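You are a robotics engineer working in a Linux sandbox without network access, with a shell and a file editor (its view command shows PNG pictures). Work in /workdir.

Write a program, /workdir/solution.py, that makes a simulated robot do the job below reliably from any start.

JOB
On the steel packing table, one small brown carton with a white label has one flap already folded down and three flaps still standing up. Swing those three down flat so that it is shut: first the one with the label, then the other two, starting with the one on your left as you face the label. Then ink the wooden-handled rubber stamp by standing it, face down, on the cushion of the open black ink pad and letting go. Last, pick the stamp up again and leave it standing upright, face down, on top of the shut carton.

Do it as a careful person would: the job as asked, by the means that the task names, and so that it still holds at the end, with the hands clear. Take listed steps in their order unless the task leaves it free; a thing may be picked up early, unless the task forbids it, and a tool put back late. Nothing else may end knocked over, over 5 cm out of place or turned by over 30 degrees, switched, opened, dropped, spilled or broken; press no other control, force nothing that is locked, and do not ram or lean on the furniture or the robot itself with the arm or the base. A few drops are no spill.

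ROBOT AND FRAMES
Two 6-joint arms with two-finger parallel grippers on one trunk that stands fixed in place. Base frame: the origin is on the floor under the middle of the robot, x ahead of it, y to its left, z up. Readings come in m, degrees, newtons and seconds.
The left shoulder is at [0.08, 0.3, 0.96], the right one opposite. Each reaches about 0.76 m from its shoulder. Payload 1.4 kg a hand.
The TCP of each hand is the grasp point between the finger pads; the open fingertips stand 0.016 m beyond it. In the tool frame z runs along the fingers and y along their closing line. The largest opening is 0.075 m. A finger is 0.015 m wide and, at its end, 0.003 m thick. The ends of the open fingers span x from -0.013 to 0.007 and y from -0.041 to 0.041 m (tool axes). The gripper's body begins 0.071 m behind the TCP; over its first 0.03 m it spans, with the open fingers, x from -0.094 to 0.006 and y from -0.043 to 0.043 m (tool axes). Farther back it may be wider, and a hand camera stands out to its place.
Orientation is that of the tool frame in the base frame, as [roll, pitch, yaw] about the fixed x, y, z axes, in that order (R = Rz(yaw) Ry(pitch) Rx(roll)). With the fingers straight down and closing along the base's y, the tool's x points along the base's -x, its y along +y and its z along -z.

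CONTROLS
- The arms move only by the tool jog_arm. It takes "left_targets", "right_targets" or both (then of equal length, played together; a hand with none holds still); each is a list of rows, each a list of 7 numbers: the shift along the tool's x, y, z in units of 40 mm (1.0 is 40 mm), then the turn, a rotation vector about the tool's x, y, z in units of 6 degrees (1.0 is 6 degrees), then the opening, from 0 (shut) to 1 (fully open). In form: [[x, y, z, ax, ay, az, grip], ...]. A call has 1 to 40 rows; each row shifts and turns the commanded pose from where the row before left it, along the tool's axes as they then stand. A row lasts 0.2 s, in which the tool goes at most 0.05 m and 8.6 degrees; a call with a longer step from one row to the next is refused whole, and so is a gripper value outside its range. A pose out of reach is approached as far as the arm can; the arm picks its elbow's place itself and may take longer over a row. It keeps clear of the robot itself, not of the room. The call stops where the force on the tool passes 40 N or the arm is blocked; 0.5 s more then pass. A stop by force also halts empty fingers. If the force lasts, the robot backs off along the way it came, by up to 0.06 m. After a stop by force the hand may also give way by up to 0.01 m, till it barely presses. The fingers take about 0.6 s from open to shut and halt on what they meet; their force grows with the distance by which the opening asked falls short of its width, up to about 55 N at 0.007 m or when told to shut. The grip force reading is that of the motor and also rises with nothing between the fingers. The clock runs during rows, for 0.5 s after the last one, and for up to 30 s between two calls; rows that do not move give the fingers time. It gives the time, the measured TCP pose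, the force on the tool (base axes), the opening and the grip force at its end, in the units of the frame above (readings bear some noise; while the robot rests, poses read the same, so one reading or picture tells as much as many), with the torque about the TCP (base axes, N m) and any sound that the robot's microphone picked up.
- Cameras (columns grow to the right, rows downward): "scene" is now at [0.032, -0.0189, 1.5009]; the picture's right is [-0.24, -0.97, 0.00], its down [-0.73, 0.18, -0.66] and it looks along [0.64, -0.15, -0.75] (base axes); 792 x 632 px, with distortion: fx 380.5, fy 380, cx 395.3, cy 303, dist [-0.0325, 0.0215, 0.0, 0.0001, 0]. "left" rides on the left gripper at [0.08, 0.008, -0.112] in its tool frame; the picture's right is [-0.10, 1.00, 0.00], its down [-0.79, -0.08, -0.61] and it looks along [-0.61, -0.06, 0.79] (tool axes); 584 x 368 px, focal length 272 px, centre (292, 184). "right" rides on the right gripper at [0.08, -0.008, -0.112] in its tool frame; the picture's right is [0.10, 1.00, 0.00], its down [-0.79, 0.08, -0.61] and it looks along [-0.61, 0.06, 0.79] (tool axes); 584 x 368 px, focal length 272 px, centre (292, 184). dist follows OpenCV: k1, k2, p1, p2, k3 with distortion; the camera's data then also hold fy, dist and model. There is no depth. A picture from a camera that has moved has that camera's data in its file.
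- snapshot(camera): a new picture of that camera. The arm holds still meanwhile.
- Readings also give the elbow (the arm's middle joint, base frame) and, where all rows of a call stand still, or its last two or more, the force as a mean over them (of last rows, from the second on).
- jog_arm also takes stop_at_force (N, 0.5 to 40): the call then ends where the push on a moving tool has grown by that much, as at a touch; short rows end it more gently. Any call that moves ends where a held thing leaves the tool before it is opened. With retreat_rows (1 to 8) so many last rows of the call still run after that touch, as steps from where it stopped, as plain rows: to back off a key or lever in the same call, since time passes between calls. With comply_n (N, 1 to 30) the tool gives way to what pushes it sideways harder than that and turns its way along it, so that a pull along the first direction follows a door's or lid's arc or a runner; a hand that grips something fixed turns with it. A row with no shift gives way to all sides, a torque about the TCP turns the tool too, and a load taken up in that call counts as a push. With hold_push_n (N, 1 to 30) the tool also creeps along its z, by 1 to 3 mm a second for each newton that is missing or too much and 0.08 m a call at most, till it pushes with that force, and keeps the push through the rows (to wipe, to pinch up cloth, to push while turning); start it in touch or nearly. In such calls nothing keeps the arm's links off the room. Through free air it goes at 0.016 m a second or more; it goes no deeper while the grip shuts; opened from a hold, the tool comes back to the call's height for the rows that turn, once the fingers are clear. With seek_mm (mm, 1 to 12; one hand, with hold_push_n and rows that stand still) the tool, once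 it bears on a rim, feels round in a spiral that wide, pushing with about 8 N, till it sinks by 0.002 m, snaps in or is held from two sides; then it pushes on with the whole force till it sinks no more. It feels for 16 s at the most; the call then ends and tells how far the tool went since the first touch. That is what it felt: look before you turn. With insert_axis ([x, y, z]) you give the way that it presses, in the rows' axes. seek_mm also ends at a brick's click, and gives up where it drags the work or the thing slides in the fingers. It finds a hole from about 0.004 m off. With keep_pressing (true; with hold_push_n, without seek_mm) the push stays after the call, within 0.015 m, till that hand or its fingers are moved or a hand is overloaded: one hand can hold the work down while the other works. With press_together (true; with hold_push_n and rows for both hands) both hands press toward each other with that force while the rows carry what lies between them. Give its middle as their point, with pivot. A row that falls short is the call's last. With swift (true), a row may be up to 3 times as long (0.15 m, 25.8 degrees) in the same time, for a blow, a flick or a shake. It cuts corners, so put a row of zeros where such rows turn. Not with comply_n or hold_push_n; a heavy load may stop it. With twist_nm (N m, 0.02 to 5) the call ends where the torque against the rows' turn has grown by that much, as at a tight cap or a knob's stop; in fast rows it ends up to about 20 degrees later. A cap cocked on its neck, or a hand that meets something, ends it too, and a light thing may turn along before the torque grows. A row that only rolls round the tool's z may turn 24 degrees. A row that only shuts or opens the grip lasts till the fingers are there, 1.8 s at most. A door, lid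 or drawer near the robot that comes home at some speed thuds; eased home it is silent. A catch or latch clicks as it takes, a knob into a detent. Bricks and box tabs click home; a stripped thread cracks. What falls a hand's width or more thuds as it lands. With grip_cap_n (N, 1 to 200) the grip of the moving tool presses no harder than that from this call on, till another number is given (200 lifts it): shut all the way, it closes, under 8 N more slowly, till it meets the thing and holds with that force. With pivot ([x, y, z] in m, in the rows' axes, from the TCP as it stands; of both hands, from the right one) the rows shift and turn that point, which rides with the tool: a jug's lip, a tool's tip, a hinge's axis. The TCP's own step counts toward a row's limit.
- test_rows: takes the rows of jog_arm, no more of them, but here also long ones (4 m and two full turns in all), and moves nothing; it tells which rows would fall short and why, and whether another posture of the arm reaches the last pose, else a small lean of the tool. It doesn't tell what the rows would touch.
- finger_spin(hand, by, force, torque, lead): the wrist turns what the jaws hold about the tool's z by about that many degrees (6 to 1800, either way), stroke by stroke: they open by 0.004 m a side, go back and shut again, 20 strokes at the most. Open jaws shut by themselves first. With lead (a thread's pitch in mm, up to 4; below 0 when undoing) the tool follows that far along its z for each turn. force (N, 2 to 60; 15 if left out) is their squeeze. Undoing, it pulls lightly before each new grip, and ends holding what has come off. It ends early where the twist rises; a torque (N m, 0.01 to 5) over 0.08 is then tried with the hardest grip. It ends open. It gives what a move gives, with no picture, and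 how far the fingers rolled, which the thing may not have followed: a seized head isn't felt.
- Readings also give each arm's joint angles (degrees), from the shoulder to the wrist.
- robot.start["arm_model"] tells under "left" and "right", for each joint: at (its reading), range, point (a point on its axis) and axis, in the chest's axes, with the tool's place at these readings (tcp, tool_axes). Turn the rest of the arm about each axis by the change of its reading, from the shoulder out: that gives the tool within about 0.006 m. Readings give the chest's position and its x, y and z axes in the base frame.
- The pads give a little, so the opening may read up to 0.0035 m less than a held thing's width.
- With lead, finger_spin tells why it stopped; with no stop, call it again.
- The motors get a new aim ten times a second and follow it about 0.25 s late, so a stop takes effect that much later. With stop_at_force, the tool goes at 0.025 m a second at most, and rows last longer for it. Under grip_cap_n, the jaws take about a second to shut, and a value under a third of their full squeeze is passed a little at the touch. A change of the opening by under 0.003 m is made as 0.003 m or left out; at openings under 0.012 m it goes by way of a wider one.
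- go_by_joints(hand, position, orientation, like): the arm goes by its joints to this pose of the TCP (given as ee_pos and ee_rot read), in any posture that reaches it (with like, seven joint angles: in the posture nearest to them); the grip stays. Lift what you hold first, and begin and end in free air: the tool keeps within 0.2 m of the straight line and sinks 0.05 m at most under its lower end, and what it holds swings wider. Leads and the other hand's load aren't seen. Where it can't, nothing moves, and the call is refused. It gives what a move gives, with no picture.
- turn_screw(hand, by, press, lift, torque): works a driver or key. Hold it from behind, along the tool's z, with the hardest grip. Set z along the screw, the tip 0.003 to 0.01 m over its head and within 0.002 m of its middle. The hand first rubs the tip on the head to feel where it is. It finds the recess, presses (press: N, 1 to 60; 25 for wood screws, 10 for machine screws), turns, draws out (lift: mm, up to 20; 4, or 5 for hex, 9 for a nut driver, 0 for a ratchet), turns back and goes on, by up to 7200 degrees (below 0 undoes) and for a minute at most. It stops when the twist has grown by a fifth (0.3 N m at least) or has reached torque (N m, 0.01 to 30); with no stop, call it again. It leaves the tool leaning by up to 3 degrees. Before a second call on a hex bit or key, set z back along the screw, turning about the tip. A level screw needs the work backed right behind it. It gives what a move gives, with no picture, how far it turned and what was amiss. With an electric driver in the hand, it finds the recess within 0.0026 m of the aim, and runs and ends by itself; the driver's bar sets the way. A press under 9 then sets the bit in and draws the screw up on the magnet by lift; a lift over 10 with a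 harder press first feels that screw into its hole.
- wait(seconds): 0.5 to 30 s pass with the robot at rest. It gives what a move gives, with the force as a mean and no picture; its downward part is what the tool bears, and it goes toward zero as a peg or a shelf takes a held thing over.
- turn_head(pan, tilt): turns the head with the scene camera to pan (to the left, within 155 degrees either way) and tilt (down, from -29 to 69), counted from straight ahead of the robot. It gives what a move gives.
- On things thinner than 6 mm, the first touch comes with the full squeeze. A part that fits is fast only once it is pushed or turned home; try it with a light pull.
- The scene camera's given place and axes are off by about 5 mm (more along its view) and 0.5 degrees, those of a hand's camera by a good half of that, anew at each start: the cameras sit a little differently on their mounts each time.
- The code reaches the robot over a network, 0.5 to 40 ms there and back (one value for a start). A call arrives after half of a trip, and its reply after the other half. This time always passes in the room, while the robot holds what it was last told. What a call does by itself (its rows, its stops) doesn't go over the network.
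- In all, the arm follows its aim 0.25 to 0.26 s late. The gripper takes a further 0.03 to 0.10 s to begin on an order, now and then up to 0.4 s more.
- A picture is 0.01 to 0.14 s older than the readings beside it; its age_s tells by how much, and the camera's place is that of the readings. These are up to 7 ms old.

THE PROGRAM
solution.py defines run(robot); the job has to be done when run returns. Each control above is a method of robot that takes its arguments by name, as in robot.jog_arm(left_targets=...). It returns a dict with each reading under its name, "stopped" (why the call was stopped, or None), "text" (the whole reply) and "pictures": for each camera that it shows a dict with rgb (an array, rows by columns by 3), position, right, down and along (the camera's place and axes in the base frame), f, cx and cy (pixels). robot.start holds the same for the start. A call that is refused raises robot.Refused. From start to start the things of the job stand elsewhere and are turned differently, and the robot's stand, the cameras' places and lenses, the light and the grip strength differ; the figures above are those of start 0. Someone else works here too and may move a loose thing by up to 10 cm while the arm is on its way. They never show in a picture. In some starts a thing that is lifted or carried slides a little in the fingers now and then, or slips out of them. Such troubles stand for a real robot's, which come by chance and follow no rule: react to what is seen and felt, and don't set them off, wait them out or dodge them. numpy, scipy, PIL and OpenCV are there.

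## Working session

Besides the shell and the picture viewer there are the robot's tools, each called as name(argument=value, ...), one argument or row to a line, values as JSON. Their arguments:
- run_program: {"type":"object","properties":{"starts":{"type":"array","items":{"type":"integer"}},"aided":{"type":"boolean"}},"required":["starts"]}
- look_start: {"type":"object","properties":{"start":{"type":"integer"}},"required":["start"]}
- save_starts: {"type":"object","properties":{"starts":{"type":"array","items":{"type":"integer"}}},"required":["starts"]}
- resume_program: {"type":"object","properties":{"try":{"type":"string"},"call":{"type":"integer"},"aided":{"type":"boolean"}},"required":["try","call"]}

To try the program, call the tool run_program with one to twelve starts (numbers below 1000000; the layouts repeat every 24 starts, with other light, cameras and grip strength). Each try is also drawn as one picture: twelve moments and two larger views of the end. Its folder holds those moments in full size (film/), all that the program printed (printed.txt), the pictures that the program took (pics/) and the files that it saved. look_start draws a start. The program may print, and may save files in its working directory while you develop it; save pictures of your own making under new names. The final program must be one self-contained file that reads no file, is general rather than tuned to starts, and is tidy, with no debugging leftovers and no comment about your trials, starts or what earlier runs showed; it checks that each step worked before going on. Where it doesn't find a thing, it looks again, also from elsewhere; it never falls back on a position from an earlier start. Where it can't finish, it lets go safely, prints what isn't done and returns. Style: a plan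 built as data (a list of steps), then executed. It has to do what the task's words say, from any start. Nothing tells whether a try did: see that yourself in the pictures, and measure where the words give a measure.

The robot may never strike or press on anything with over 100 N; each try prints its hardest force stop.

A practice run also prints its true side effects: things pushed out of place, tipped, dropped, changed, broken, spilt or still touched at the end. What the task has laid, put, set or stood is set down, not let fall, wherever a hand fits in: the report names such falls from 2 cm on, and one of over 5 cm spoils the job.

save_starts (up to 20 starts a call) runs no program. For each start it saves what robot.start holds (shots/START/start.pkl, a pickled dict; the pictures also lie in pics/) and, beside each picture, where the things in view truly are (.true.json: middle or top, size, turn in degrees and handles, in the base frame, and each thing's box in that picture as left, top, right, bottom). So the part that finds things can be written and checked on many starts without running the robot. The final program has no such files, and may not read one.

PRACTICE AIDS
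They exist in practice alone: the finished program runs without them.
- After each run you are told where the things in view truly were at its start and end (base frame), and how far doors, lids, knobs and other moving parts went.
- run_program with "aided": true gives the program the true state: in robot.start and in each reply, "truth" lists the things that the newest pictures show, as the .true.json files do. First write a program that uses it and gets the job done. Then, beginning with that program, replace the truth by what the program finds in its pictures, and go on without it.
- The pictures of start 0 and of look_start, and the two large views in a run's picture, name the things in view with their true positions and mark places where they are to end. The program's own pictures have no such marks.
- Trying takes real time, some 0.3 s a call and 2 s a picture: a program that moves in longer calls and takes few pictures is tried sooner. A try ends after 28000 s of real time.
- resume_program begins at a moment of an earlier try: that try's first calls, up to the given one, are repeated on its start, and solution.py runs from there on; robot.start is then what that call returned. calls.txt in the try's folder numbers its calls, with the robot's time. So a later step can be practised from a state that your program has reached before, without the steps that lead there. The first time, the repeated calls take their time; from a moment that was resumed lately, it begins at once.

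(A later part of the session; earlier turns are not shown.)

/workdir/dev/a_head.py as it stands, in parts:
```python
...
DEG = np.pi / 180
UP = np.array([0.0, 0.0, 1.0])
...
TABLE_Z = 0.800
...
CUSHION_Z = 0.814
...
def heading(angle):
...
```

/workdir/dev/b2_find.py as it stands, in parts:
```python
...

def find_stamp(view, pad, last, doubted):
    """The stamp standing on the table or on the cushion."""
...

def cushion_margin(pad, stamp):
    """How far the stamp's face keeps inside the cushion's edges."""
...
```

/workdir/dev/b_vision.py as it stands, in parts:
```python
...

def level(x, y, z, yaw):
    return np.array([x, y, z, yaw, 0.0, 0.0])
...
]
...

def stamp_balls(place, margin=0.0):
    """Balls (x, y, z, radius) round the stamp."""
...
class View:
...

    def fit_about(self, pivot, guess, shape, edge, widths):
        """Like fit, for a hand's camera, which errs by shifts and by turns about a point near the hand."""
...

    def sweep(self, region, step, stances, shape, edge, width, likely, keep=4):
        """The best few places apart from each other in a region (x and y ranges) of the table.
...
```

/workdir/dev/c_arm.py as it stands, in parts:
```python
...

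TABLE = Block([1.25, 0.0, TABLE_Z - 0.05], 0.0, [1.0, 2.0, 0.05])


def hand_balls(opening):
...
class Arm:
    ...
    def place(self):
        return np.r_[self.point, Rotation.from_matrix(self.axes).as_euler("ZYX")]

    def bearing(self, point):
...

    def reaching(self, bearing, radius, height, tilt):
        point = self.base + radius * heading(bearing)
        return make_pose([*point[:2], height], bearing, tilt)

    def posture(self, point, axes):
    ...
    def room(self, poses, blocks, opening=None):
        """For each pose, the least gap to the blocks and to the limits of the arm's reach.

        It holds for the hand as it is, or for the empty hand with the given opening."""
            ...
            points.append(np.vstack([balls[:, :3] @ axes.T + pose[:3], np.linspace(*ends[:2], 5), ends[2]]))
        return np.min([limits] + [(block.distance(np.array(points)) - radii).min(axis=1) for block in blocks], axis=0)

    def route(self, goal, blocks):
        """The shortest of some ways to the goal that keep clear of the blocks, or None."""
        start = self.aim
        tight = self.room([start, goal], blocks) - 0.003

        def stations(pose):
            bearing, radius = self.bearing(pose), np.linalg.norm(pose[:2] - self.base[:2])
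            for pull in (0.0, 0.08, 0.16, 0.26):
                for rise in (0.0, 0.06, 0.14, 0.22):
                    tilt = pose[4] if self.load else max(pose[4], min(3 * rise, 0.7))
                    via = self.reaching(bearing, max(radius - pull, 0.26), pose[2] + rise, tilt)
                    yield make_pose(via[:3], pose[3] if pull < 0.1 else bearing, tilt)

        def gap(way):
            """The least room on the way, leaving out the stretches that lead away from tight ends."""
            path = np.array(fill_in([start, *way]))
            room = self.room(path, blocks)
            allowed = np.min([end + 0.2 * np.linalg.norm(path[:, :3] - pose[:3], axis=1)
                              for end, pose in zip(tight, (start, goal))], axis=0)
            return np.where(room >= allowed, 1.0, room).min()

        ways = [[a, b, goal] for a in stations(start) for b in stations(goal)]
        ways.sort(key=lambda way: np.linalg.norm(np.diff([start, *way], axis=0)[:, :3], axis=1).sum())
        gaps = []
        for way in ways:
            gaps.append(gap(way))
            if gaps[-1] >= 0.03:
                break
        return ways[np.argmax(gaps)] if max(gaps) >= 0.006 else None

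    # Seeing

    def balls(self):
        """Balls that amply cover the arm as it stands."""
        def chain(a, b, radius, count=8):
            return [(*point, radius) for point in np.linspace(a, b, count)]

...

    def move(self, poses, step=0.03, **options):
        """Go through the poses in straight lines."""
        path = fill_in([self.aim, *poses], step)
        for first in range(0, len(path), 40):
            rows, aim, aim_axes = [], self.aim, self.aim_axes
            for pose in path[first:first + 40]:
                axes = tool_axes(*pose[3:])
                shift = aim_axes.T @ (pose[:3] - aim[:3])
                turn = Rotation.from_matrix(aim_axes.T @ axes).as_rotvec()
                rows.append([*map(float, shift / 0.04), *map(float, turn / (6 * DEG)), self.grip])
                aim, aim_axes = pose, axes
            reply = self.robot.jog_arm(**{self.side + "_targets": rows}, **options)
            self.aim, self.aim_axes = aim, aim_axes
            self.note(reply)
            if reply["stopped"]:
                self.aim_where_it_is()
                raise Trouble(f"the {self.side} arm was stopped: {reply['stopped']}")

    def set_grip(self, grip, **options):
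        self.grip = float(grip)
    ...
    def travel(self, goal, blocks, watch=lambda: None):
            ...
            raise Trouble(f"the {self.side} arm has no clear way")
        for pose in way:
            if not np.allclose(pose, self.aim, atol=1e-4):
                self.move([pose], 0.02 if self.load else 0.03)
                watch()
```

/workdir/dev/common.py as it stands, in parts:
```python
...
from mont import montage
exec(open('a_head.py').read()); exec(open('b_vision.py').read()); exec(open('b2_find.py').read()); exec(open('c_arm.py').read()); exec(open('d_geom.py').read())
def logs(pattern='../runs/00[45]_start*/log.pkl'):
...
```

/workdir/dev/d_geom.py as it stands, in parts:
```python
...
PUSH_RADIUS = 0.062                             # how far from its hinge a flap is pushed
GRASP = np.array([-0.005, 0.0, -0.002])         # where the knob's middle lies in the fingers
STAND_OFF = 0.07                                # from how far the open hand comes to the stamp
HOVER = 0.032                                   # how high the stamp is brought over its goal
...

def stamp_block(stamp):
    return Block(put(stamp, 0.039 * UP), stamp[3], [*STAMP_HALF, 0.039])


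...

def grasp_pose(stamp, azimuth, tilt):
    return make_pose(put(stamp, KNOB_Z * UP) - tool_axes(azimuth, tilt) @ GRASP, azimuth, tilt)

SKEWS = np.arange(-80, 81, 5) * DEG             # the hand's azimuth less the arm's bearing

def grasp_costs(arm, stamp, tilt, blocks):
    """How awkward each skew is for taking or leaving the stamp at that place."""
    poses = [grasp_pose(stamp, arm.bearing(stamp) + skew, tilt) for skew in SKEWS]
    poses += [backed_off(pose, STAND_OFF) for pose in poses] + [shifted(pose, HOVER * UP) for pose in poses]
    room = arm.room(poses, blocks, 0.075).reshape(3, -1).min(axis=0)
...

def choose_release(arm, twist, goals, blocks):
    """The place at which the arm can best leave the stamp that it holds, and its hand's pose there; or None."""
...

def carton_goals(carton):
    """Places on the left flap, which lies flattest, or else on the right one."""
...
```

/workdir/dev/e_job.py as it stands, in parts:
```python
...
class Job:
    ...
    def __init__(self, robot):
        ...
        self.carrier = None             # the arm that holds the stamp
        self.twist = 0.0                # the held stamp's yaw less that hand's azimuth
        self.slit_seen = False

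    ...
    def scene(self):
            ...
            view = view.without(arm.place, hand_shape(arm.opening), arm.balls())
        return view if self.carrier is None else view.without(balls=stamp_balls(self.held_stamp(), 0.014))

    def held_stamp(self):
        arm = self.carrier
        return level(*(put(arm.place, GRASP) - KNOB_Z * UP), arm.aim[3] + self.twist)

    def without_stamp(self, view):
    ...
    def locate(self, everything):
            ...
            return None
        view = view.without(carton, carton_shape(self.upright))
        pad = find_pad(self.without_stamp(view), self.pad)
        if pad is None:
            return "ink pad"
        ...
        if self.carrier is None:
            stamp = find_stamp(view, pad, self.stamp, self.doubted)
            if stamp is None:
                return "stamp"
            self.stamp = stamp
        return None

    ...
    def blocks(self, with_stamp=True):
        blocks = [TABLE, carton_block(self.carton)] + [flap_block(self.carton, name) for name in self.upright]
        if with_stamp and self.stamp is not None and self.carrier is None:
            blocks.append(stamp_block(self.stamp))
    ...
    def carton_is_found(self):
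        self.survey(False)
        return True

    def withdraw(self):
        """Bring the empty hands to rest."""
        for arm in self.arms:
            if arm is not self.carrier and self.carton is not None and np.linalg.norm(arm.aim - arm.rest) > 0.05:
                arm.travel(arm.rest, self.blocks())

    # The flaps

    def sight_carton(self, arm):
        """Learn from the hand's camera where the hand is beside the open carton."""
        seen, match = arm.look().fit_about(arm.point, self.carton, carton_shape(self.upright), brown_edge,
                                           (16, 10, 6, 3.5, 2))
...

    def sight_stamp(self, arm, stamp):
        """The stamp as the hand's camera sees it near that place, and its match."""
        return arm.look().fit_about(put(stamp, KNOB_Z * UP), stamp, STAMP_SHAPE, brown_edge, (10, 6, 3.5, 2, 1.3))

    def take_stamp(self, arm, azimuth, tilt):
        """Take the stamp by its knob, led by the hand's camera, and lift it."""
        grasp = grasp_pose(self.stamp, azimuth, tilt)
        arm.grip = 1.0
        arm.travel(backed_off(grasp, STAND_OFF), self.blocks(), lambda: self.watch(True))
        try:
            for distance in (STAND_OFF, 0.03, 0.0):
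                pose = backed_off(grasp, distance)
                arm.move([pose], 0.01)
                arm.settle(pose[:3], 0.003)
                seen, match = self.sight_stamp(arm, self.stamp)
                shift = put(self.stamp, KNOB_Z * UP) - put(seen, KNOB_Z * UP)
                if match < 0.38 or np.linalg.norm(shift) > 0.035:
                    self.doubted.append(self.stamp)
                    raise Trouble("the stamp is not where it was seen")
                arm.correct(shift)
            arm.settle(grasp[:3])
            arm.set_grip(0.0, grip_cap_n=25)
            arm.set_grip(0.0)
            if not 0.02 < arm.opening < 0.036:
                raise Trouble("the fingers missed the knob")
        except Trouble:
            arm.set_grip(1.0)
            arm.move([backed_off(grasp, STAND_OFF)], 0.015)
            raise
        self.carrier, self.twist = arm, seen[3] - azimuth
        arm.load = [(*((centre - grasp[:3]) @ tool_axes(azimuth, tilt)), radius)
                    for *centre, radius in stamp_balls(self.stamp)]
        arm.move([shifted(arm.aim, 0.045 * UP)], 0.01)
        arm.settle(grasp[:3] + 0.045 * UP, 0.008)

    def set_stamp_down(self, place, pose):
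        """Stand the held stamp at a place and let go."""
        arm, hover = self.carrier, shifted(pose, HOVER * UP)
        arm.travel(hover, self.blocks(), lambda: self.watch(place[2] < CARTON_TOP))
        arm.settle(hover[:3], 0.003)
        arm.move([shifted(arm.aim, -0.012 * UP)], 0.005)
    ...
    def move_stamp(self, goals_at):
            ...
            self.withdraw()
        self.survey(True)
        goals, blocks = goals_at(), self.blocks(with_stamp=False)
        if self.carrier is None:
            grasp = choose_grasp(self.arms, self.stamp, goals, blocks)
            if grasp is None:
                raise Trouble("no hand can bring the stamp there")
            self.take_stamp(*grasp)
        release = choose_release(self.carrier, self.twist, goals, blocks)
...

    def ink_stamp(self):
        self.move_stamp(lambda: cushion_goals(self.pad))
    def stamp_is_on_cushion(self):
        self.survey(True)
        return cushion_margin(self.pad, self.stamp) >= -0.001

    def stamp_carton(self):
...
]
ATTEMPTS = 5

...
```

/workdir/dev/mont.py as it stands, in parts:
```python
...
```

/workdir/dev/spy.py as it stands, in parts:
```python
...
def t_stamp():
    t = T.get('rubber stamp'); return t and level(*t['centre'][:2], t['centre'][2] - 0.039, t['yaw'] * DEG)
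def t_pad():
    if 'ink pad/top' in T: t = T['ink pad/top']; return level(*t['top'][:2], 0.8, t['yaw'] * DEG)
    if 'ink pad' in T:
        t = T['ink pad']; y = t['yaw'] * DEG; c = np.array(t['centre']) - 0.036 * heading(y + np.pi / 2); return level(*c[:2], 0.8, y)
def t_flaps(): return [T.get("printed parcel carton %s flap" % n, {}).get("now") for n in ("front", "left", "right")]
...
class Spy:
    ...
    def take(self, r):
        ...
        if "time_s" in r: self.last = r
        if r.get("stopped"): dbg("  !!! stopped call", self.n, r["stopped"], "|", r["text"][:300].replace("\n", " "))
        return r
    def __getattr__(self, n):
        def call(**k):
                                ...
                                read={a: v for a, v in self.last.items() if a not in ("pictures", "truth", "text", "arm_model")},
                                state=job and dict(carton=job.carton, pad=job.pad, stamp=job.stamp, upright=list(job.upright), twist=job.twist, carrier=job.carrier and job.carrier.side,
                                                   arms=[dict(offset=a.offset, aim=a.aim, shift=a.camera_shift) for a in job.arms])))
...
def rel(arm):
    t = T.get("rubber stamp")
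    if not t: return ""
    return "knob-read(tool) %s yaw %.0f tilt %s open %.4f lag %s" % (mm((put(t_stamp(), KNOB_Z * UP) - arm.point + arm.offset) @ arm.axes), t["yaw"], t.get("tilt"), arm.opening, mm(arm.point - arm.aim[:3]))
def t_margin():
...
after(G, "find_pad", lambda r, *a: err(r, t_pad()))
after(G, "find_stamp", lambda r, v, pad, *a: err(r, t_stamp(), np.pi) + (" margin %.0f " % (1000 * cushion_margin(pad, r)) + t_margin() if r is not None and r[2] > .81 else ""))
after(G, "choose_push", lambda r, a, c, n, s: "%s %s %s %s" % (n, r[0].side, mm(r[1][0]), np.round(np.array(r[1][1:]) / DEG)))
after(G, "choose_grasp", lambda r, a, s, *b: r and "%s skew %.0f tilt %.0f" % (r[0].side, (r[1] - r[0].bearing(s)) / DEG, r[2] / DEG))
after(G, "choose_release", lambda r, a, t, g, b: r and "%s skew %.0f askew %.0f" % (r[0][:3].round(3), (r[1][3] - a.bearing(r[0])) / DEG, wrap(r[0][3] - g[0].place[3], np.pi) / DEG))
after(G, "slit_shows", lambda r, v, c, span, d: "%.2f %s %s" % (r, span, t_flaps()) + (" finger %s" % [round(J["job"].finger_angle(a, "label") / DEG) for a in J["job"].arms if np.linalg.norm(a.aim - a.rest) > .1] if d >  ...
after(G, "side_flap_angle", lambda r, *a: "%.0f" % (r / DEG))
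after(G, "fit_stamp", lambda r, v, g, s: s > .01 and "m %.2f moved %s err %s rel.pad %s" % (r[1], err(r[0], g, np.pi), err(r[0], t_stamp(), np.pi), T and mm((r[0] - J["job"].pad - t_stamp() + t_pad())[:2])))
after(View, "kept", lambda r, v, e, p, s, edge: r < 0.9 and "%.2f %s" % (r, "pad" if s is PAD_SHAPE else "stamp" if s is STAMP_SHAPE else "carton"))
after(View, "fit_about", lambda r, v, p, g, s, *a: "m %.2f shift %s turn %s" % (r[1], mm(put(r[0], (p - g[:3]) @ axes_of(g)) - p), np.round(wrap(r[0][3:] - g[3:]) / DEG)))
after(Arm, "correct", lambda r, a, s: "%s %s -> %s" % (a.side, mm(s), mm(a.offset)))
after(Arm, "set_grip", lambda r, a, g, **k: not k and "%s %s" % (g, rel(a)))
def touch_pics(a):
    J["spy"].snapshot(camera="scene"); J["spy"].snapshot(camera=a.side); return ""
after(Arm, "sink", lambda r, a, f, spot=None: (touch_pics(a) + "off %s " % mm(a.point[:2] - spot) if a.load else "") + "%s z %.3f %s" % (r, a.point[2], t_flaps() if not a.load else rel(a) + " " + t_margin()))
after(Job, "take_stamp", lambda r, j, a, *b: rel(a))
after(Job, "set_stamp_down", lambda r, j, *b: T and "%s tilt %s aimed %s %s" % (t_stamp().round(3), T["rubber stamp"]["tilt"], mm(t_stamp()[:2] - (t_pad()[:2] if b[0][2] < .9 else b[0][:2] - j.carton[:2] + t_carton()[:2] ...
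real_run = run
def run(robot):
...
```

```bash
cd /workdir/dev; cat > t_body2.py <<'E'
from common import *
S=pickle.load(open('../shots/0/start.pkl','rb')); arm=make_arms(S)[0]
good,bad=pickle.load(open('body.pkl','rb')); bad=[p for p,w in bad if 'body' in w]
np.set_printoptions(precision=3,suppress=True,linewidth=200)
g0=arm.room(good,[]); print('good w/ negative room',(g0<0).mean(), g0.min())
def room(poses,blocks):
    balls=np.array(hand_balls(0.075)); pts=np.array([balls[:,:3]@tool_axes(*p[3:]).T+p[:3] for p in poses])
    return np.min([(b.distance(pts)-balls[:,3]).min(axis=1) for b in blocks],axis=0)
for name,blocks in dict(a=[Block([0.06,0.3,0.5],0,[0.06,0.06,0.52])],b=[Block([0.0,0,0.5],0,[0.13,0.37,0.52])],c=[Block([0.0,0,0.5],0,[0.13,0.37,0.52]),Block([0.0,0,0.45],0,[0.17,0.42,0.45])]).items():
    rb=room(bad,blocks); rg=room(good,blocks); print(name,'bad',np.percentile(rb,[0,50,90,97,100]),'good<0',(rg<0).mean(), (rg<0.01).mean())
    for k in np.argsort(-rb)[:6]:
        p=bad[k]; ax=tool_axes(*p[3:]); ang,sp,ends=arm.posture(p[:3],ax); j=arm.at+arm.sense*wrap(ang-arm.zero)
        print('   %.3f'%rb[k],p[:3],np.round(p[3:]/DEG),(j/DEG).round(),p[:3]+ax@[0.085,0,-0.118])
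for z in (0.82,0.867,1.02):
  print('z',z)
  for skew in (0,60,90):
    o=[]
    for t in range(-40,91,10):
        rs=[r for r in np.arange(0.1,0.8,0.005) if arm.room([make_pose(arm.reaching(0,r,z,0)[:3],skew*DEG,t*DEG)],[])[0]>0.004]
        o.append('%d:%s'%(t,'%.2f-%.2f'%(rs[0],rs[-1]) if rs else '-'))
    print('  skew',skew,' '.join(o))
E
python t_body2.py
```

```text
good w/ negative room 0.009009009009009009 -0.2673012271616179
a bad [-0.051 -0.011  0.052  0.221  0.278] good<0 0.042720139494333044 0.07032839290903807
   0.278 [ 0.196 -0.119  0.854] [-84.  -7.] [ 74.  66.  33.  88.  91. -10.] [ 0.189 -0.05   0.982]
   0.273 [ 0.251 -0.097  0.875] [-6. 72.] [ 83.  29. 115.   0. 158.  52.] [ 0.113 -0.081  0.831]
   0.272 [ 0.306 -0.065  0.831] [ 1. 54.] [ 69.  32. 108.  16. 140.  60.] [ 0.16  -0.069  0.833]
   0.259 [ 0.203 -0.116  0.871] [-71.   1.] [71. 52. 55. 72. 90. -0.] [ 0.175 -0.034  0.987]
   0.236 [ 0.295 -0.072  0.867] [-13.  72.] [ 75.  26. 130. -31. 147.  30.] [ 0.16  -0.042  0.821]
   0.214 [ 0.318 -0.006  0.852] [ 2. 61.] [ 67.  21. 127.  -2. 145.  50.] [ 0.174 -0.01   0.833]
b bad [-0.087 -0.025  0.014  0.033  0.057] good<0 0.14240046498111014 0.1772740482417902
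   0.057 [0.266 0.545 0.845] [50. 57.] [-50.  -4. 164. -37.  90.  -0.] [0.172 0.434 0.838]
   0.056 [0.267 0.544 0.848] [50. 57.] [-50.  -5. 163. -35.  90.  -0.] [0.173 0.433 0.842]
   0.042 [0.184 0.573 0.835] [66. 61.] [-66.  -1. 172. -52.  90.  -0.] [0.124 0.442 0.819]
   0.039 [0.18  0.46  0.851] [-13.  24.] [-61. -13. 146.  40.  67. -73.] [0.057 0.489 0.924]
   0.038 [0.3   0.48  0.867] [37. 55.] [-37. -17. 163. -21.  90.  -0.] [0.184 0.393 0.866]
   0.031 [0.279 0.282 0.831] [46. 42.] [ 25. -11. 156.  19. 129.  65.] [0.181 0.179 0.861]
c bad [-0.087 -0.028 -0.008 -0.002  0.022] good<0 0.16768381284510317 0.21156640511479222
   0.022 [0.119 0.381 1.097] [54. 68.] [ 126.  -37.  128.  157.   90. -180.] [0.036 0.267 1.062]
   0.002 [0.172 0.343 0.94 ] [22. 10.] [-21. -35. 137.  68.  90.   0.] [0.075 0.305 1.042]
   0.002 [0.184 0.573 0.835] [66. 61.] [-66.  -1. 172. -52.  90.  -0.] [0.124 0.442 0.819]
   0.001 [0.127 0.4   1.09 ] [56. 74.] [ 124.  -40.  135.  159.   90. -180.] [0.051 0.286 1.041]
   -0.000 [0.214 0.558 0.909] [59. 74.] [-59. -26. 175. -42.  90.  -0.] [0.143 0.44  0.861]
   -0.002 [0.261 0.39  0.948] [39. 53.] [-11. -52. 154.  29. 112.  18.] [0.148 0.299 0.952]
z 0.82
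  skew 0 -40:0.10-0.28 -30:0.10-0.33 -20:0.10-0.38 -10:0.10-0.44 0:0.10-0.48 10:0.10-0.52 20:0.10-0.56 30:0.10-0.61 40:0.20-0.65 50:0.26-0.69 60:0.30-0.72 70:0.34-0.74 80:0.46-0.76 90:0.56-0.76
  skew 60 -40:0.10-0.37 -30:0.10-0.41 -20:0.10-0.45 -10:0.10-0.48 0:0.10-0.50 10:0.10-0.52 20:0.10-0.54 30:0.10-0.56 40:0.10-0.58 50:0.13-0.60 60:0.17-0.62 70:0.22-0.64 80:0.55-0.66 90:-
  skew 90 -40:0.10-0.50 -30:0.10-0.51 -20:0.10-0.51 -10:0.10-0.52 0:0.10-0.52 10:0.10-0.52 20:0.10-0.52 30:0.11-0.52 40:0.19-0.51 50:0.31-0.50 60:- 70:- 80:- 90:-
z 0.867
  skew 0 -40:0.10-0.24 -30:0.10-0.30 -20:0.10-0.36 -10:0.10-0.42 0:0.10-0.47 10:0.10-0.51 20:0.10-0.55 30:0.10-0.60 40:0.11-0.64 50:0.16-0.68 60:0.27-0.71 70:0.32-0.74 80:0.39-0.76 90:0.52-0.77
  skew 60 -40:0.10-0.34 -30:0.10-0.39 -20:0.10-0.43 -10:0.10-0.46 0:0.10-0.49 10:0.10-0.51 20:0.10-0.53 30:0.10-0.55 40:0.10-0.57 50:0.13-0.59 60:0.17-0.61 70:0.22-0.63 80:0.55-0.66 90:-
  skew 90 -40:0.10-0.48 -30:0.10-0.50 -20:0.10-0.50 -10:0.10-0.51 0:0.10-0.51 10:0.10-0.51 20:0.10-0.51 30:0.11-0.50 40:0.19-0.49 50:0.31-0.47 60:- 70:- 80:- 90:-
z 1.02
  skew 0 -40:- -30:- -20:- -10:- 0:0.16-0.30 10:0.11-0.41 20:0.10-0.48 30:0.10-0.52 40:0.10-0.57 50:0.10-0.62 60:0.13-0.67 70:0.16-0.71 80:0.21-0.74 90:0.24-0.76
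  skew 60 -40:- -30:- -20:- -10:- 0:0.17-0.32 10:0.14-0.38 20:0.14-0.43 30:0.15-0.47 40:0.17-0.50 50:0.19-0.53 60:0.21-0.55 70:0.24-0.59 80:0.55-0.63 90:-
  skew 90 -40:- -30:- -20:0.23-0.32 -10:0.20-0.33 0:0.20-0.34 10:0.21-0.33 20:- 30:- 40:- 50:- 60:- 70:- 80:- 90:-
```

```bash
cd /workdir/dev; cp -r . ../dev_backup_1 2>/dev/null; cat ed.py; python - <<'E'
from ed import edit
edit('b_vision.py',
('''def level(x, y, z, yaw):''','''def place_of(point, axes):
    return np.r_[point, Rotation.from_matrix(axes).as_euler("ZYX")]


def level(x, y, z, yaw):'''),
('''def stamp_balls(place''','''def knob_of(stamp):
    return put(stamp, KNOB_Z * UP)


def foot_of(stamp):
    """The point under the stamp's middle, as low as its lowest part."""
    return np.r_[put(stamp, 0.025 * UP)[:2], put(stamp, np.vstack(STAMP_SHAPE))[:, 2].min()]


def moved(place, shift):
    return place + np.r_[shift, 0.0, 0.0, 0.0]


def stands(stamp):
    return axes_of(stamp)[2, 2] > 0.8


def stamp_balls(place'''),
(('''    def fit_about(self''','''    def sweep('''),'''    def fit_about(self, pivot, guess, shape, edge, widths, turn=3.5 * DEG):
        """Like fit, for a hand's camera, which errs by shifts and by turns about a point near the hand."""
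        spread = [0.014, 0.014, 0.014, 1.4 * turn, turn, turn]
        place, match = self.fit(level(*pivot, 0.0), spread, [put(guess, part) - pivot for part in shape],
                                edge, widths, tries=4)
        return place_of(put(place, guess[:3] - pivot), axes_of(place) @ axes_of(guess)), match

'''))
edit('c_arm.py',
('''TABLE = Block([1.25, 0.0, TABLE_Z - 0.05], 0.0, [1.0, 2.0, 0.05])
''','''TABLE = Block([1.25, 0.0, TABLE_Z - 0.05], 0.0, [1.0, 2.0, 0.05])
TRUNK = [Block([0.0, 0.0, 0.5], 0.0, [0.13, 0.37, 0.52]), Block([0.0, 0.0, 0.45], 0.0, [0.17, 0.42, 0.45])]
'''),
('''        return np.r_[self.point, Rotation.from_matrix(self.axes).as_euler("ZYX")]
''','''        return place_of(self.point, self.axes)
'''),
('''    def reaching(self, bearing, radius, height, tilt):
        point = self.base + radius * heading(bearing)
        return make_pose([*point[:2], height], bearing, tilt)
''','''    def radius(self, point):
        return np.linalg.norm(point[:2] - self.base[:2])

    def reaching(self, bearing, radius, height, tilt, skew=0.0):
        point = self.base + radius * heading(bearing)
        return make_pose([*point[:2], height], bearing + skew, tilt)

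    def polar(self, pose):
        """The arguments with which `reaching` gives that pose."""
        return np.array([self.bearing(pose), self.radius(pose), pose[2], pose[4], pose[3] - self.bearing(pose)])
'''),
('''        """For each pose, the least gap to the blocks and to the limits of the arm's reach.
''','''        """For each pose, the least gap to the blocks, to the trunk and to the limits of the arm's reach.
'''),
('''        return np.min([limits] + [(block.distance(np.array(points)) - radii).min(axis=1) for block in blocks], axis=0)
''','''        gaps = [(block.distance(np.array(points)) - radii).min(axis=1) for block in blocks + TRUNK]
        return np.min([limits] + gaps, axis=0)
'''),
(('''    def route(self''','''    # Seeing'''),'''    def route(self, goal, blocks):
        """The legs of the shortest of some ways to the goal that keep clear of the blocks, or None."""
        start = self.aim
        tight = self.room([start, goal], blocks) - 0.003
        nearest = min(start[0], goal[0]) - 0.03 if self.load else -np.inf       # a load stays over the table

        def stations(pose):
            bearing, radius, height, tilt, skew = self.polar(pose)
            for pull in (0.0, 0.04, 0.08, 0.16, 0.26):
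                for rise in (0.0, 0.06, 0.14, 0.22):
                    yield self.reaching(bearing, max(radius - pull, min(radius, 0.26)), height + rise,
                                        tilt if self.load else max(tilt, min(3 * rise, 0.7)), skew * (pull < 0.1))

        def swing(a, b):
            count = int(abs(self.bearing(a) - self.bearing(b)) / (15 * DEG)) + 2
            return [self.reaching(*polar) for polar in np.linspace(self.polar(a), self.polar(b), count)[1:]]

        def gap(way):
            """The least room on the way, leaving out the stretches that lead away from tight ends."""
            path = np.array(fill_in(sum(way, [start][:0] + [start])))
            room = self.room(path, blocks)
            allowed = np.min([end + 0.2 * np.linalg.norm(path[:, :3] - pose[:3], axis=1)
                              for end, pose in zip(tight, (start, goal))], axis=0)
            return np.where(room >= allowed, 1.0, room).min()

        ways = [[[a], swing(a, b), [goal]] for a in stations(start) for b in stations(goal)
                if min(a[0], b[0]) > nearest]
        ways.sort(key=lambda way: np.linalg.norm(np.diff(sum(way, [start]), axis=0)[:, :3], axis=1).sum())
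        gaps = []
        for way in ways:
            gaps.append(gap(way))
            if gaps[-1] >= 0.03:
                break
        return ways[np.argmax(gaps)] if max(gaps) >= 0.006 else None

'''.replace("[start][:0] + [start]","[start]")),
(('''    def move(self''','''    def set_grip'''),'''    def move(self, poses, step=0.03, **options):
        """Go through the poses in straight lines."""
        rows, aim, aim_axes = [], self.aim, self.aim_axes
        for pose in fill_in([aim, *poses], step):
            axes = tool_axes(*pose[3:])
            shift = aim_axes.T @ (pose[:3] - aim[:3]) / 0.04
            turn = Rotation.from_matrix(aim_axes.T @ axes).as_rotvec() / (6 * DEG)
            parts = int(np.linalg.norm(turn) / 1.4) + 1
            rows += [np.r_[shift * (part == 0), turn / parts, self.grip].tolist() for part in range(parts)]
            aim, aim_axes = pose, axes
        for first in range(0, len(rows), 40):
            reply = self.robot.jog_arm(**{self.side + "_targets": rows[first:first + 40]}, **options)
            self.note(reply)
            if reply["stopped"] or "out of reach" in reply["text"]:
                self.aim_where_it_is()
                raise Trouble(f"the {self.side} arm did not get there: {reply['stopped'] or 'out of reach'}")
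        self.aim, self.aim_axes = aim, aim_axes

'''),
('''        for pose in way:
            if not np.allclose(pose, self.aim, atol=1e-4):
                self.move([pose], 0.02 if self.load else 0.03)
''','''        for leg in way:
            if not np.allclose(leg[-1], self.aim, atol=1e-4):
                self.move(leg, 0.02 if self.load else 0.03)
'''))
E
grep -n "seen\[3\]\|sight_carton" *.py | grep -v "^m\|^t_\|exp"
```

```text
def edit(f,*pairs):
    s=open(f).read()
    for old,new in pairs:
        if isinstance(old,tuple): old=s[s.index(old[0]):s.index(old[1],s.index(old[0])) if old[1] else None]
        assert old in s, old
        s=s.replace(old,new)
    open(f,'w').write(s)
e_job.py:116:    def sight_carton(self, arm):
e_job.py:139:        sighted = len(self.upright) == len(FLAPS) and self.sight_carton(arm)
e_job.py:202:        self.carrier, self.twist = arm, seen[3] - azimuth
```

```bash
cd /workdir/dev; python - <<'E'
from ed import edit
edit('d_geom.py',
('''GRASP = np.array([-0.005, 0.0, -0.002])         # where the knob's middle lies in the fingers
''','''GRASP = np.array([-0.007, 0.0, -0.004])         # where the knob's middle lies in the fingers
LOW_GRASP = np.array([-0.002, 0.0, 0.003])      # the same for a stamp that lies
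LOW_OPENING = 0.057
'''),
('''def stamp_block(stamp):
    return Block(put(stamp, 0.039 * UP), stamp[3], [*STAMP_HALF, 0.039])
''','''def pad_block(pad):
    return Block(put(pad, 0.008 * UP), pad[3], [*TRAY_HALF, 0.008])


def stamp_block(stamp):
    points = put(stamp, np.vstack(STAMP_SHAPE)) @ turned(stamp[3])
    low, high = points.min(axis=0), points.max(axis=0)
    return Block(turned(stamp[3]) @ (low + high) / 2, stamp[3], (high - low) / 2)
'''),
(('def grasp_pose(','SKEWS ='),'''# A held stamp: where its knob is in the tool frame, its yaw less the hand's azimuth when it is upright,
# and the hand's tilt at which it is upright.
Hold = namedtuple("Hold", "knob twist lean")


def hold_of(stamp, pose):
    axes = turned(-pose[3]) @ axes_of(stamp)
    incline = np.arctan2(axes[0, 2], axes[2, 2])
    length = axes_of([0, 0, 0, 0, -incline, 0]) @ axes[:, 0]
    knob = (knob_of(stamp) - pose[:3]) @ tool_axes(*pose[3:])
    return Hold(knob, np.arctan2(length[1], length[0]), pose[4] + incline)


def held_stamp(hold, pose):
    axes = axes_of([0, 0, 0, pose[3], hold.lean - pose[4], 0]) @ turned(hold.twist)
    return place_of(pose[:3] + tool_axes(*pose[3:]) @ hold.knob - KNOB_Z * axes[:, 2], axes)


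def grasp_pose(stamp, azimuth, tilt):
    knob = GRASP if stands(stamp) else LOW_GRASP
    return make_pose(knob_of(stamp) - tool_axes(azimuth, tilt) @ knob, azimuth, tilt)


def release_pose(hold, point, azimuth, tilt):
    """The hand's pose at which the held stamp rests on that point."""
    return make_pose(point - foot_of(held_stamp(hold, make_pose(np.zeros(3), azimuth, tilt))), azimuth, tilt)


'''),
('SKEWS = np.arange(-80, 81, 5)','SKEWS = np.arange(-90, 91, 5)'),
('''    poses = [grasp_pose(stamp, arm.bearing(stamp) + skew, tilt) for skew in SKEWS]
''','''    knob = knob_of(stamp)
    poses = [make_pose(knob - tool_axes(azimuth, tilt) @ GRASP, azimuth, tilt) for azimuth in arm.bearing(stamp) + SKEWS]
'''),
(('def choose_release(','Goal = '),'''def choose_release(arm, hold, goals, blocks):
    """The hand's pose for standing the stamp that it holds at the best of the goals; or None.

    A stamp that is let go with a slight lean rights itself, the more so along its length."""
    best, least = None, np.inf
    most = (17 + 15 * np.cos(hold.twist) ** 2) * DEG
    for goal in goals:
        for lean in sorted(np.arange(-30, 31, 5) * DEG, key=abs):
            if abs(lean) <= most and goal.cost + 6 * abs(lean) < least:
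                tilt = hold.lean + lean
                costs = (leaving_costs(arm, tilt, np.array([hold.twist]), goal, blocks, 1.5)[0]
                         + 6 * abs(lean) + 0.4 * np.abs(SKEWS - arm.polar(arm.aim)[4]))
                if costs.min() < least:
                    azimuth = arm.bearing(goal.place) + SKEWS[costs.argmin()]
                    best, least = release_pose(hold, goal.place[:3], azimuth, tilt), costs.min()
    return best


# Ways to take a stamp that lies: the hand's azimuth less the handle's heading, and its tilt, in degrees.
# After those of the first kind the hand can turn it upright, after the others only lay it elsewhere.
RAISING_WAYS = [(0, -25), (0, -20), (0, -15), (180, 50)]
SHIFTING_WAYS = [(turn + side * slant, tilt) for slant in (0, 15, 30, 45) for tilt in (30, 20, 40, 10, 0, 50)
                 for turn in (0, 180) for side in (-1, 1)]


def has_low_room(arm, pose, blocks):
    return arm.room([shifted(pose, 0.008 * UP), shifted(pose, 0.045 * UP), backed_off(pose, STAND_OFF)],
                    blocks, LOW_OPENING).min() > 0.004


def choose_low_grasp(arms, stamp, ways, blocks):
    """The arm, azimuth and tilt of the first of those ways in which a lying stamp can be taken; or None."""
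    handle = axes_of(stamp)[:, 2]
    for turn, tilt in np.array(ways) * DEG:
        for arm in sorted(arms, key=lambda arm: arm.radius(stamp)):
            azimuth = arm.bearing(stamp) + wrap(np.arctan2(handle[1], handle[0]) + turn - arm.bearing(stamp))
            if has_low_room(arm, grasp_pose(stamp, azimuth, tilt), blocks):
                return arm, azimuth, tilt
    return None


def choose_laying(arm, hold, spots, blocks):
    """The hand's pose for laying the stamp on a spot so that it can be raised from there; else just laid; or None."""
    poses = [release_pose(hold, spot, arm.bearing(spot) + skew, arm.aim[4])
             for spot in spots for skew in sorted(SKEWS[::3], key=abs)]
    poses = [pose for pose in poses if has_low_room(arm, pose, blocks)]

    def raisable(pose):
        stamp = held_stamp(hold, pose)
        return all(choose_low_grasp([arm], stamp + [0.02, 0, 0, error, 0, 0], RAISING_WAYS, blocks)
                   for error in (-12 * DEG, 12 * DEG))

    return next(filter(raisable, poses), poses[0] if poses else None)


'''),
('''def carton_goals(''','''def spot_goals(spots):
    """Places on the table, for a stamp that cannot be brought to its goal in one go."""
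    return [Goal(level(*spot, 0.0), np.pi, 10.0 + 0.1 * rank) for rank, spot in enumerate(spots)]


def carton_goals('''))
edit('b2_find.py',
(('def find_stamp(','def cushion_margin'),'''# The ways in which the stamp can rest: yaw, pitch and roll.
STANDING = [(yaw, 0.0, 0.0) for yaw in np.arange(0, 180, 15) * DEG]
LYING = [(yaw, *angles) for yaw in np.arange(0, 360, 15) * DEG for angles in ((0.0, 90 * DEG), (106 * DEG, 0.0))]


def lies_over(point, place, half):
    return (np.abs((point - place[:3]) @ axes_of(place))[:2] < half).all()


def find_stamp(view, carton, pad, last, doubted):
    """The stamp, standing or lying on the table, the pad or the carton; `doubted` places count for less."""
    beside = view.without(carton, carton_shape([]))
    wood = [[0, 0, KNOB_Z], [0, 0, 0.05], [0.018, 0, 0.016], [-0.018, 0, 0.016], [0, 0, 0.04]]
    ground = [0.06 * heading(angle) for angle in np.arange(0, 360, 30) * DEG]

    def fit(guess):
        """Refine a guess, on the cushion if the camera's ray to it meets that first."""
        foot = foot_of(guess)
        if foot[2] > CARTON_TOP - 0.01:
            place, match = fit_stamp(view, guess, 0.005)
            return place, match * lies_over(foot_of(place), carton, CARTON_HALF)
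        ray = (foot - view.place) / (foot[2] - view.place[2])
        height = CUSHION_Z if lies_over(foot + ray * (CUSHION_Z - foot[2]), pad, TRAY_HALF) else TABLE_Z
        place, match = fit_stamp(beside, moved(guess, ray * (height - foot[2])), 0.005)
        return place, match - 0.15 * beside.shows(level(*foot_of(place), 0.0)[None], ground, is_brown)[0]

    def search(region, height, attitudes):
        stances = [np.r_[0.0, 0.0, 0.0, attitude] for attitude in attitudes]
        stances = [moved(stance, height * UP - foot_of(stance)) for stance in stances]
        seen = beside if height == TABLE_Z else view
        guesses = seen.sweep(region, 0.004, stances, STAMP_SHAPE, brown_edge, 2.0,
                             lambda places: seen.shows(places, wood, is_brown) > 0.55, 6)
        return [fit(guess) for guess in guesses]

    def trusted(fit):
        return fit[1] - 0.06 * sum(np.linalg.norm(fit[0][:3] - other[:3]) < 0.015 for other in doubted)

    searches = [(WORK_AREA, TABLE_Z, STANDING), (WORK_AREA, TABLE_Z, LYING)]
    searches.insert(0 if last is not None and last[2] > CARTON_TOP - 0.01 else 2,
                    (around(carton, 0.12), CARTON_TOP, STANDING + LYING))
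    if last is not None and last[2] < CARTON_TOP - 0.01:
        searches = [(around(last, 0.12), TABLE_Z, STANDING), (around(last, 0.18), TABLE_Z, LYING)] + searches
    fits = [] if last is None else [fit(last)]
    for where in searches:
        fits = [fit for fit in fits + search(*where) if fit[1] >= 0.36]
        if fits and max(map(trusted, fits)) >= 0.5:
            break
    return max(fits, key=trusted)[0] if fits else None


def bare_spots(view, carton):
    """Points of the table beside the carton round which only bare steel shows."""
    disc = [radius * heading(angle) for radius in np.arange(0.005, 0.06, 0.005) for angle in np.arange(0, 360, 6) * DEG]
    spots = np.array([level(carton[0] + x, carton[1] + y, TABLE_Z, 0.0)
                      for x in np.arange(-0.16, 0.12, 0.03) for y in np.arange(-0.48, 0.49, 0.03)])
    pixels = view.project(spots[:, None, :3] + disc)
    colours = view.colour(pixels, 0.9)
    bare = ((colour_step(colours, view.colour(pixels, 2.5)) < 0.06) & ~is_brown(colours)
            & (view.read(view.open, pixels, cv2.BORDER_CONSTANT) > 0.5))
    return list(spots[bare.mean(axis=1) > 0.99, :3])


'''))
edit('e_job.py',
('''        self.twist = 0.0                # the held stamp's yaw less that hand's azimuth
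''','''        self.hold = None                # how it holds it
        self.pickup = None              # its pose when it had lifted it
        self.spots = []                 # free places on the table
'''),
('''stamp_balls(self.held_stamp(), 0.014))

    def held_stamp(self):
        arm = self.carrier
        return level(*(put(arm.place, GRASP) - KNOB_Z * UP), arm.aim[3] + self.twist)
''','''stamp_balls(self.load(), 0.014))

    def load(self):
        """The place of the held stamp."""
        return held_stamp(self.hold, make_pose(self.carrier.point, *self.carrier.aim[3:]))
'''),
('''        view = view.without(carton, carton_shape(self.upright))
        pad = find_pad(self.without_stamp(view), self.pad)
''','''        beside = view.without(carton, carton_shape([]))
        pad = find_pad(self.without_stamp(beside), self.pad)
'''),
('''find_stamp(view, pad, self.stamp, self.doubted)
            if stamp is None:
                return "stamp"
            self.stamp = stamp
''','''find_stamp(view, carton, pad, self.stamp, self.doubted)
            if stamp is None:
                return "stamp"
            self.stamp = stamp
        self.spots = bare_spots(beside, carton)
'''),
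('''        if with_stamp and''','''        if self.pad is not None:
            blocks.append(pad_block(self.pad))
        if with_stamp and'''),
(('    def sight_stamp(','    def ink_stamp'),'''    def sight_stamp(self, arm, stamp):
        """The stamp as the hand's camera sees it near that place, and its match."""
        return arm.look().fit_about(knob_of(stamp), stamp, STAMP_SHAPE, brown_edge, (10, 6, 3.5, 2, 1.3),
                                    (3.5 if stands(stamp) else 7) * DEG)

    def line_up(self, arm, grasp):
        """Bring the open fingers round the knob, looking after each move; the stamp as it was last seen."""
        for distance in (STAND_OFF, 0.03) + 5 * (0.0,):
            point = backed_off(grasp, distance)[:3]
            arm.move([shifted(arm.aim, point - arm.point)], 0.01)
            arm.settle(point, 0.003, 2)
            seen, match = self.sight_stamp(arm, self.stamp)
            shift = knob_of(self.stamp) - knob_of(seen)
            if match < 0.38 or np.linalg.norm(shift) > 0.035:
                self.doubted.append(self.stamp)
                raise Trouble("the stamp is not where it was seen")
            arm.correct(shift)
            if distance == 0 and (np.abs((point - arm.point) @ arm.axes) < (0.004, 0.004, 0.006)).all():
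                return moved(seen, shift)
        raise Trouble("the fingers do not get round the knob")

    def take_stamp(self, arm, azimuth, tilt):
        """Take the stamp by its knob and lift it."""
        grasp = grasp_pose(self.stamp, azimuth, tilt)
        opening = arm.grip = 1.0 if stands(self.stamp) else LOW_OPENING / 0.075
        arm.travel(backed_off(grasp, STAND_OFF), self.blocks(), lambda: self.watch(True))
        try:
            seen = self.line_up(arm, grasp)
            arm.set_grip(0.0, grip_cap_n=25)
            arm.set_grip(0.0)
            if not 0.02 < arm.opening < 0.038:
                raise Trouble("the fingers missed the knob")
        except Trouble:
            arm.set_grip(opening)
            arm.move([backed_off(grasp, STAND_OFF)], 0.015)
            raise
        if stands(self.stamp):
            seen = level(*self.stamp[:3], seen[3])
        hold = hold_of(seen, make_pose(arm.point, azimuth, tilt))
        self.carrier, self.hold = arm, hold._replace(knob=hold.knob * [1, 0, 1])
        arm.load = [(*((centre - arm.point) @ tool_axes(azimuth, tilt)), radius)
                    for *centre, radius in stamp_balls(self.load())]
        self.pickup = shifted(grasp, 0.045 * UP)
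        arm.move([shifted(arm.aim, 0.045 * UP)], 0.01)
        arm.settle(self.pickup[:3], 0.008)

    def set_stamp_down(self, pose):
        """Bring the hand to the pose, lower it till the stamp rests, and let go."""
        arm, hover = self.carrier, shifted(pose, HOVER * UP)
        place = held_stamp(self.hold, pose)
        foot = foot_of(place)
        low = foot[2] < CARTON_TOP - 0.01
        arm.travel(hover, self.blocks(), lambda: self.watch(low))
        arm.settle(hover[:3], 0.003)
        arm.move([shifted(arm.aim, -0.012 * UP)], 0.005)
        if not arm.sink(pose[2] - 0.03, (pose[:3] - low * SKID * heading(arm.bearing(pose)))[:2]):
            arm.move([hover], 0.01)
            raise Trouble("the stamp found nothing to rest on")
        place = moved(place, (arm.point - pose[:3]) * [1, 1, 0])
        self.stamp = level(*foot_of(place), pose[3] + self.hold.twist) if stands(place) else place
        self.carrier, arm.load = None, []
        arm.set_grip(1.0 if stands(place) else LOW_OPENING / 0.075)
        arm.move([backed_off(arm.aim, STAND_OFF)], 0.015)

    def move_stamp(self, goals_at):
        """Stand the stamp at one of the goals that `goals_at` gives for the things as they are found.

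        Where that cannot be done in one go, it is put on a free spot from which it can."""
        self.survey(True)
        blocks = self.blocks(with_stamp=False)
        spots = sorted(self.spots, key=lambda spot: min(abs(arm.radius(spot) - 0.43) for arm in self.arms)
                       + 0.3 * np.linalg.norm(spot - self.stamp[:3]))
        goals = goals_at() + spot_goals(spots[:20])
        if self.carrier is None:
            if stands(self.stamp):
                grasp = choose_grasp(self.arms, self.stamp, goals, blocks)
            else:
                grasp = choose_low_grasp(self.arms, self.stamp, RAISING_WAYS + SHIFTING_WAYS, blocks)
            if grasp is None:
                raise Trouble("no hand can take the stamp")
            self.take_stamp(*grasp)
        pose = choose_release(self.carrier, self.hold, goals, blocks)
        if pose is None:
            pose = choose_laying(self.carrier, self.hold, spots, blocks)
        if pose is None:
            raise Trouble("the hand has no place for the stamp")
        self.set_stamp_down(pose)

'''),
(('    def withdraw(','    # The flaps'),'''    def withdraw(self):
        """Bring the empty hands to rest, and one with the stamp back to where it took it."""
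        if self.carrier is not None and self.carrier.opening < 0.018:
            self.stamp = level(*self.load()[:2], TABLE_Z, 0.0)
            self.carrier.load, self.carrier = [], None
        for arm in self.arms:
            goal = self.pickup if arm is self.carrier else arm.rest
            if self.carton is not None and np.linalg.norm(arm.aim - goal) > 0.05:
                arm.travel(goal, self.blocks())

'''),
('''        return cushion_margin(self.pad, self.stamp) >= -0.001
''','''        return stands(self.stamp) and cushion_margin(self.pad, self.stamp) >= 0.001
'''),
(('''        self.survey(False)
        seen, match = fit_stamp(self.overview''','''Step = '''),'''        self.survey(True)
        face = put(self.stamp, slab(FACE_HALF, 0.0, 0.0))
        return (stands(self.stamp) and self.stamp[2] > CARTON_TOP - 0.01
                and all(lies_over(corner, self.carton, CARTON_HALF) for corner in face))


'''),
('ATTEMPTS = 5','ATTEMPTS = 8'))
edit('spy.py',
('''    t = T.get('rubber stamp'); return t and level(*t['centre'][:2], t['centre'][2] - 0.039, t['yaw'] * DEG)''',
'''    t = T.get('rubber stamp'); return t and level(*t['centre'][:2], t['centre'][2] - 0.039, t['yaw'] * DEG)
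def say_stamp(r):
    if r is None: return "NONE"
    t = T.get('rubber stamp'); mid = put(r, 0.039 * UP)
    return "%s %s mid %s" % ("stands" if stands(r) else "LIES", np.round(r[3:] / DEG), mid.round(3)) + (" err %s true yaw %s tilt %s" % (mm(mid - t['centre']), t['yaw'], t.get('tilt')) if t else "")'''),
('twist=job.twist','hold=job.hold and tuple(job.hold)'),
('''after(G, "find_stamp", lambda r, v, pad, *a: err(r, t_stamp(), np.pi) + (" margin %.0f " % (1000 * cushion_margin(pad, r)) + t_margin() if r is not None and r[2] > .81 else ""))''',
'''FITS = []
after(G, "fit_stamp", lambda r, *a: FITS.append("%s%.2f" % ("" if stands(r[0]) else "L", r[1])))
def fits_said():
    s = sorted(FITS, key=lambda f: -float(f.lstrip("L"))); n = len(FITS); FITS.clear(); return " n=%d " % n + " ".join(s[:6])
after(G, "find_stamp", lambda r, v, c, pad, *a: say_stamp(r) + fits_said() + (" margin %.0f " % (1000 * cushion_margin(pad, r)) + t_margin() if r is not None and .81 < r[2] < .9 else ""))
after(G, "choose_low_grasp", lambda r, arms, s, ways, b: len(ways) > 9 and (r and "%s skew %.0f tilt %.0f" % (r[0].side, (r[1] - r[0].bearing(s)) / DEG, r[2] / DEG) or "NONE"))
after(G, "choose_laying", lambda r, a, *b: "NONE" if r is None else "%s skew %.0f" % (r[:3].round(3), a.polar(r)[4] / DEG))'''),
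(('after(G, "choose_release"','after(G, "slit_shows"'),'''after(G, "choose_release", lambda r, a, h, g, b: "NONE lean %.0f" % (h.lean / DEG) if r is None else "%s skew %.0f tilt %.0f lean %.0f twist %.0f knob %s" % (r[:3].round(3), a.polar(r)[4] / DEG, r[4] / DEG, h.lean / DEG, h.twist / DEG, mm(h.knob)))
'''),
(('after(G, "fit_stamp", lambda r, v, g, s','after(View, "kept"'),''),
('''"m %.2f shift %s turn %s" % (r[1], mm(put(r[0], (p - g[:3]) @ axes_of(g)) - p), np.round(wrap(r[0][3:] - g[3:]) / DEG)))''','''"m %.2f shift %s turn %s" % (r[1], mm(put(r[0], (p - g[:3]) @ axes_of(g)) - p), np.round(Rotation.from_matrix(axes_of(r[0]) @ axes_of(g).T).as_rotvec() / DEG)))'''),
('''after(Arm, "correct", lambda r, a, s: "%s %s -> %s" % (a.side, mm(s), mm(a.offset)))
''','''after(Job, "line_up", lambda r, j, a, g: "offset %s miss %s" % (mm(a.offset), mm((g[:3] - a.point) @ a.axes)))
'''),
('''    if not t: return ""
''','''    if not t: return "open %.4f lag %s" % (arm.opening, mm(arm.point - arm.aim[:3]))
'''),
('''    J["spy"].snapshot(camera="scene"); J["spy"].snapshot(camera=a.side); return ""''','''    job = J["job"]; seen, m = job.sight_stamp(a, job.load()); h = hold_of(seen, make_pose(a.point, *a.aim[3:]))
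    return "INHAND m %.2f dknob %s dtwist %.0f dlean %.0f " % (m, mm(h.knob - job.hold.knob), wrap(h.twist - job.hold.twist) / DEG, (h.lean - job.hold.lean) / DEG)'''),
(('after(Job, "set_stamp_down"','real_run = run'),'''after(Job, "set_stamp_down", lambda r, j, *b: say_stamp(j.stamp) + " " + (t_margin() if .81 < j.stamp[2] < .9 else ""))
'''),
('''        if r.get("stopped"):''','''        if "out of reach" in r.get("text", ""): dbg("  !!! short call", self.n, [l for l in r["text"].split("\\n") if "out of reach" in l])
        if r.get("stopped"):'''))
E
./build.sh dev
cat > t_spots.py <<'E'
from common import *
ims=[];lab=[];seen=set()
for run,e in logs2(sys.argv[1]):
    if e['label']=='locate' and e['state']['pad'] is not None and run not in seen and e['state']['carrier'] is None:
        seen.add(run); v,A=view2(run,e); st=e['state']; t0=time.time()
        b=v.without(st['carton'],carton_shape([])); sp=bare_spots(b,st['carton']); t1=time.time()
        s=find_stamp(v,st['carton'],st['pad'],None,[])
        print(run,len(sp),'%.1f %.1f'%(t1-t0,time.time()-t1),s.round(3),tr_stamp(e['truth']).round(3),flush=True)
        im=e['pic']['rgb'].copy()
        for q in v.project(np.array(sp)) if sp else []: cv2.circle(im,(int(q[0]),int(q[1])),2,(255,0,0),-1)
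        ims.append(im[150:450,100:740]); lab.append(run)
montage(ims[:8],2,'../pics/x.png',lab[:8])
E
python t_spots.py '009*'
```

```text
1460 ../solution.py
009_start14 85 0.1 6.4 [0.575 0.04  0.814 1.401 0.    0.   ] [ 0.566  0.036  0.814 -1.658  0.     0.   ]
009_start15 91 0.0 6.6 [0.567 0.122 0.814 1.586 0.    0.   ] [ 0.571  0.11   0.814 -1.536  0.     0.   ]
009_start16 89 0.0 7.6 [0.575 0.091 0.814 1.533 0.    0.   ] [0.57  0.095 0.814 1.536 0.    0.   ]
009_start17 151 0.1 6.6 [0.697 0.367 0.814 1.783 0.    0.   ] [0.697 0.36  0.814 1.78  0.    0.   ]
009_start18 158 0.0 6.3 [0.702 0.325 0.814 2.725 0.    0.   ] [ 0.704  0.321  0.814 -0.489  0.     0.   ]
009_start20 147 0.0 5.5 [0.695 0.449 0.814 0.745 0.    0.   ] [0.684 0.439 0.814 0.75  0.    0.   ]
009_start21 167 0.1 6.4 [0.637 0.372 0.814 2.674 0.    0.   ] [ 0.634  0.361  0.814 -0.471  0.     0.   ]
009_start8 172 0.1 6.2 [0.77  0.312 0.814 1.188 0.    0.   ] [0.767 0.303 0.814 1.222 0.    0.   ]
```

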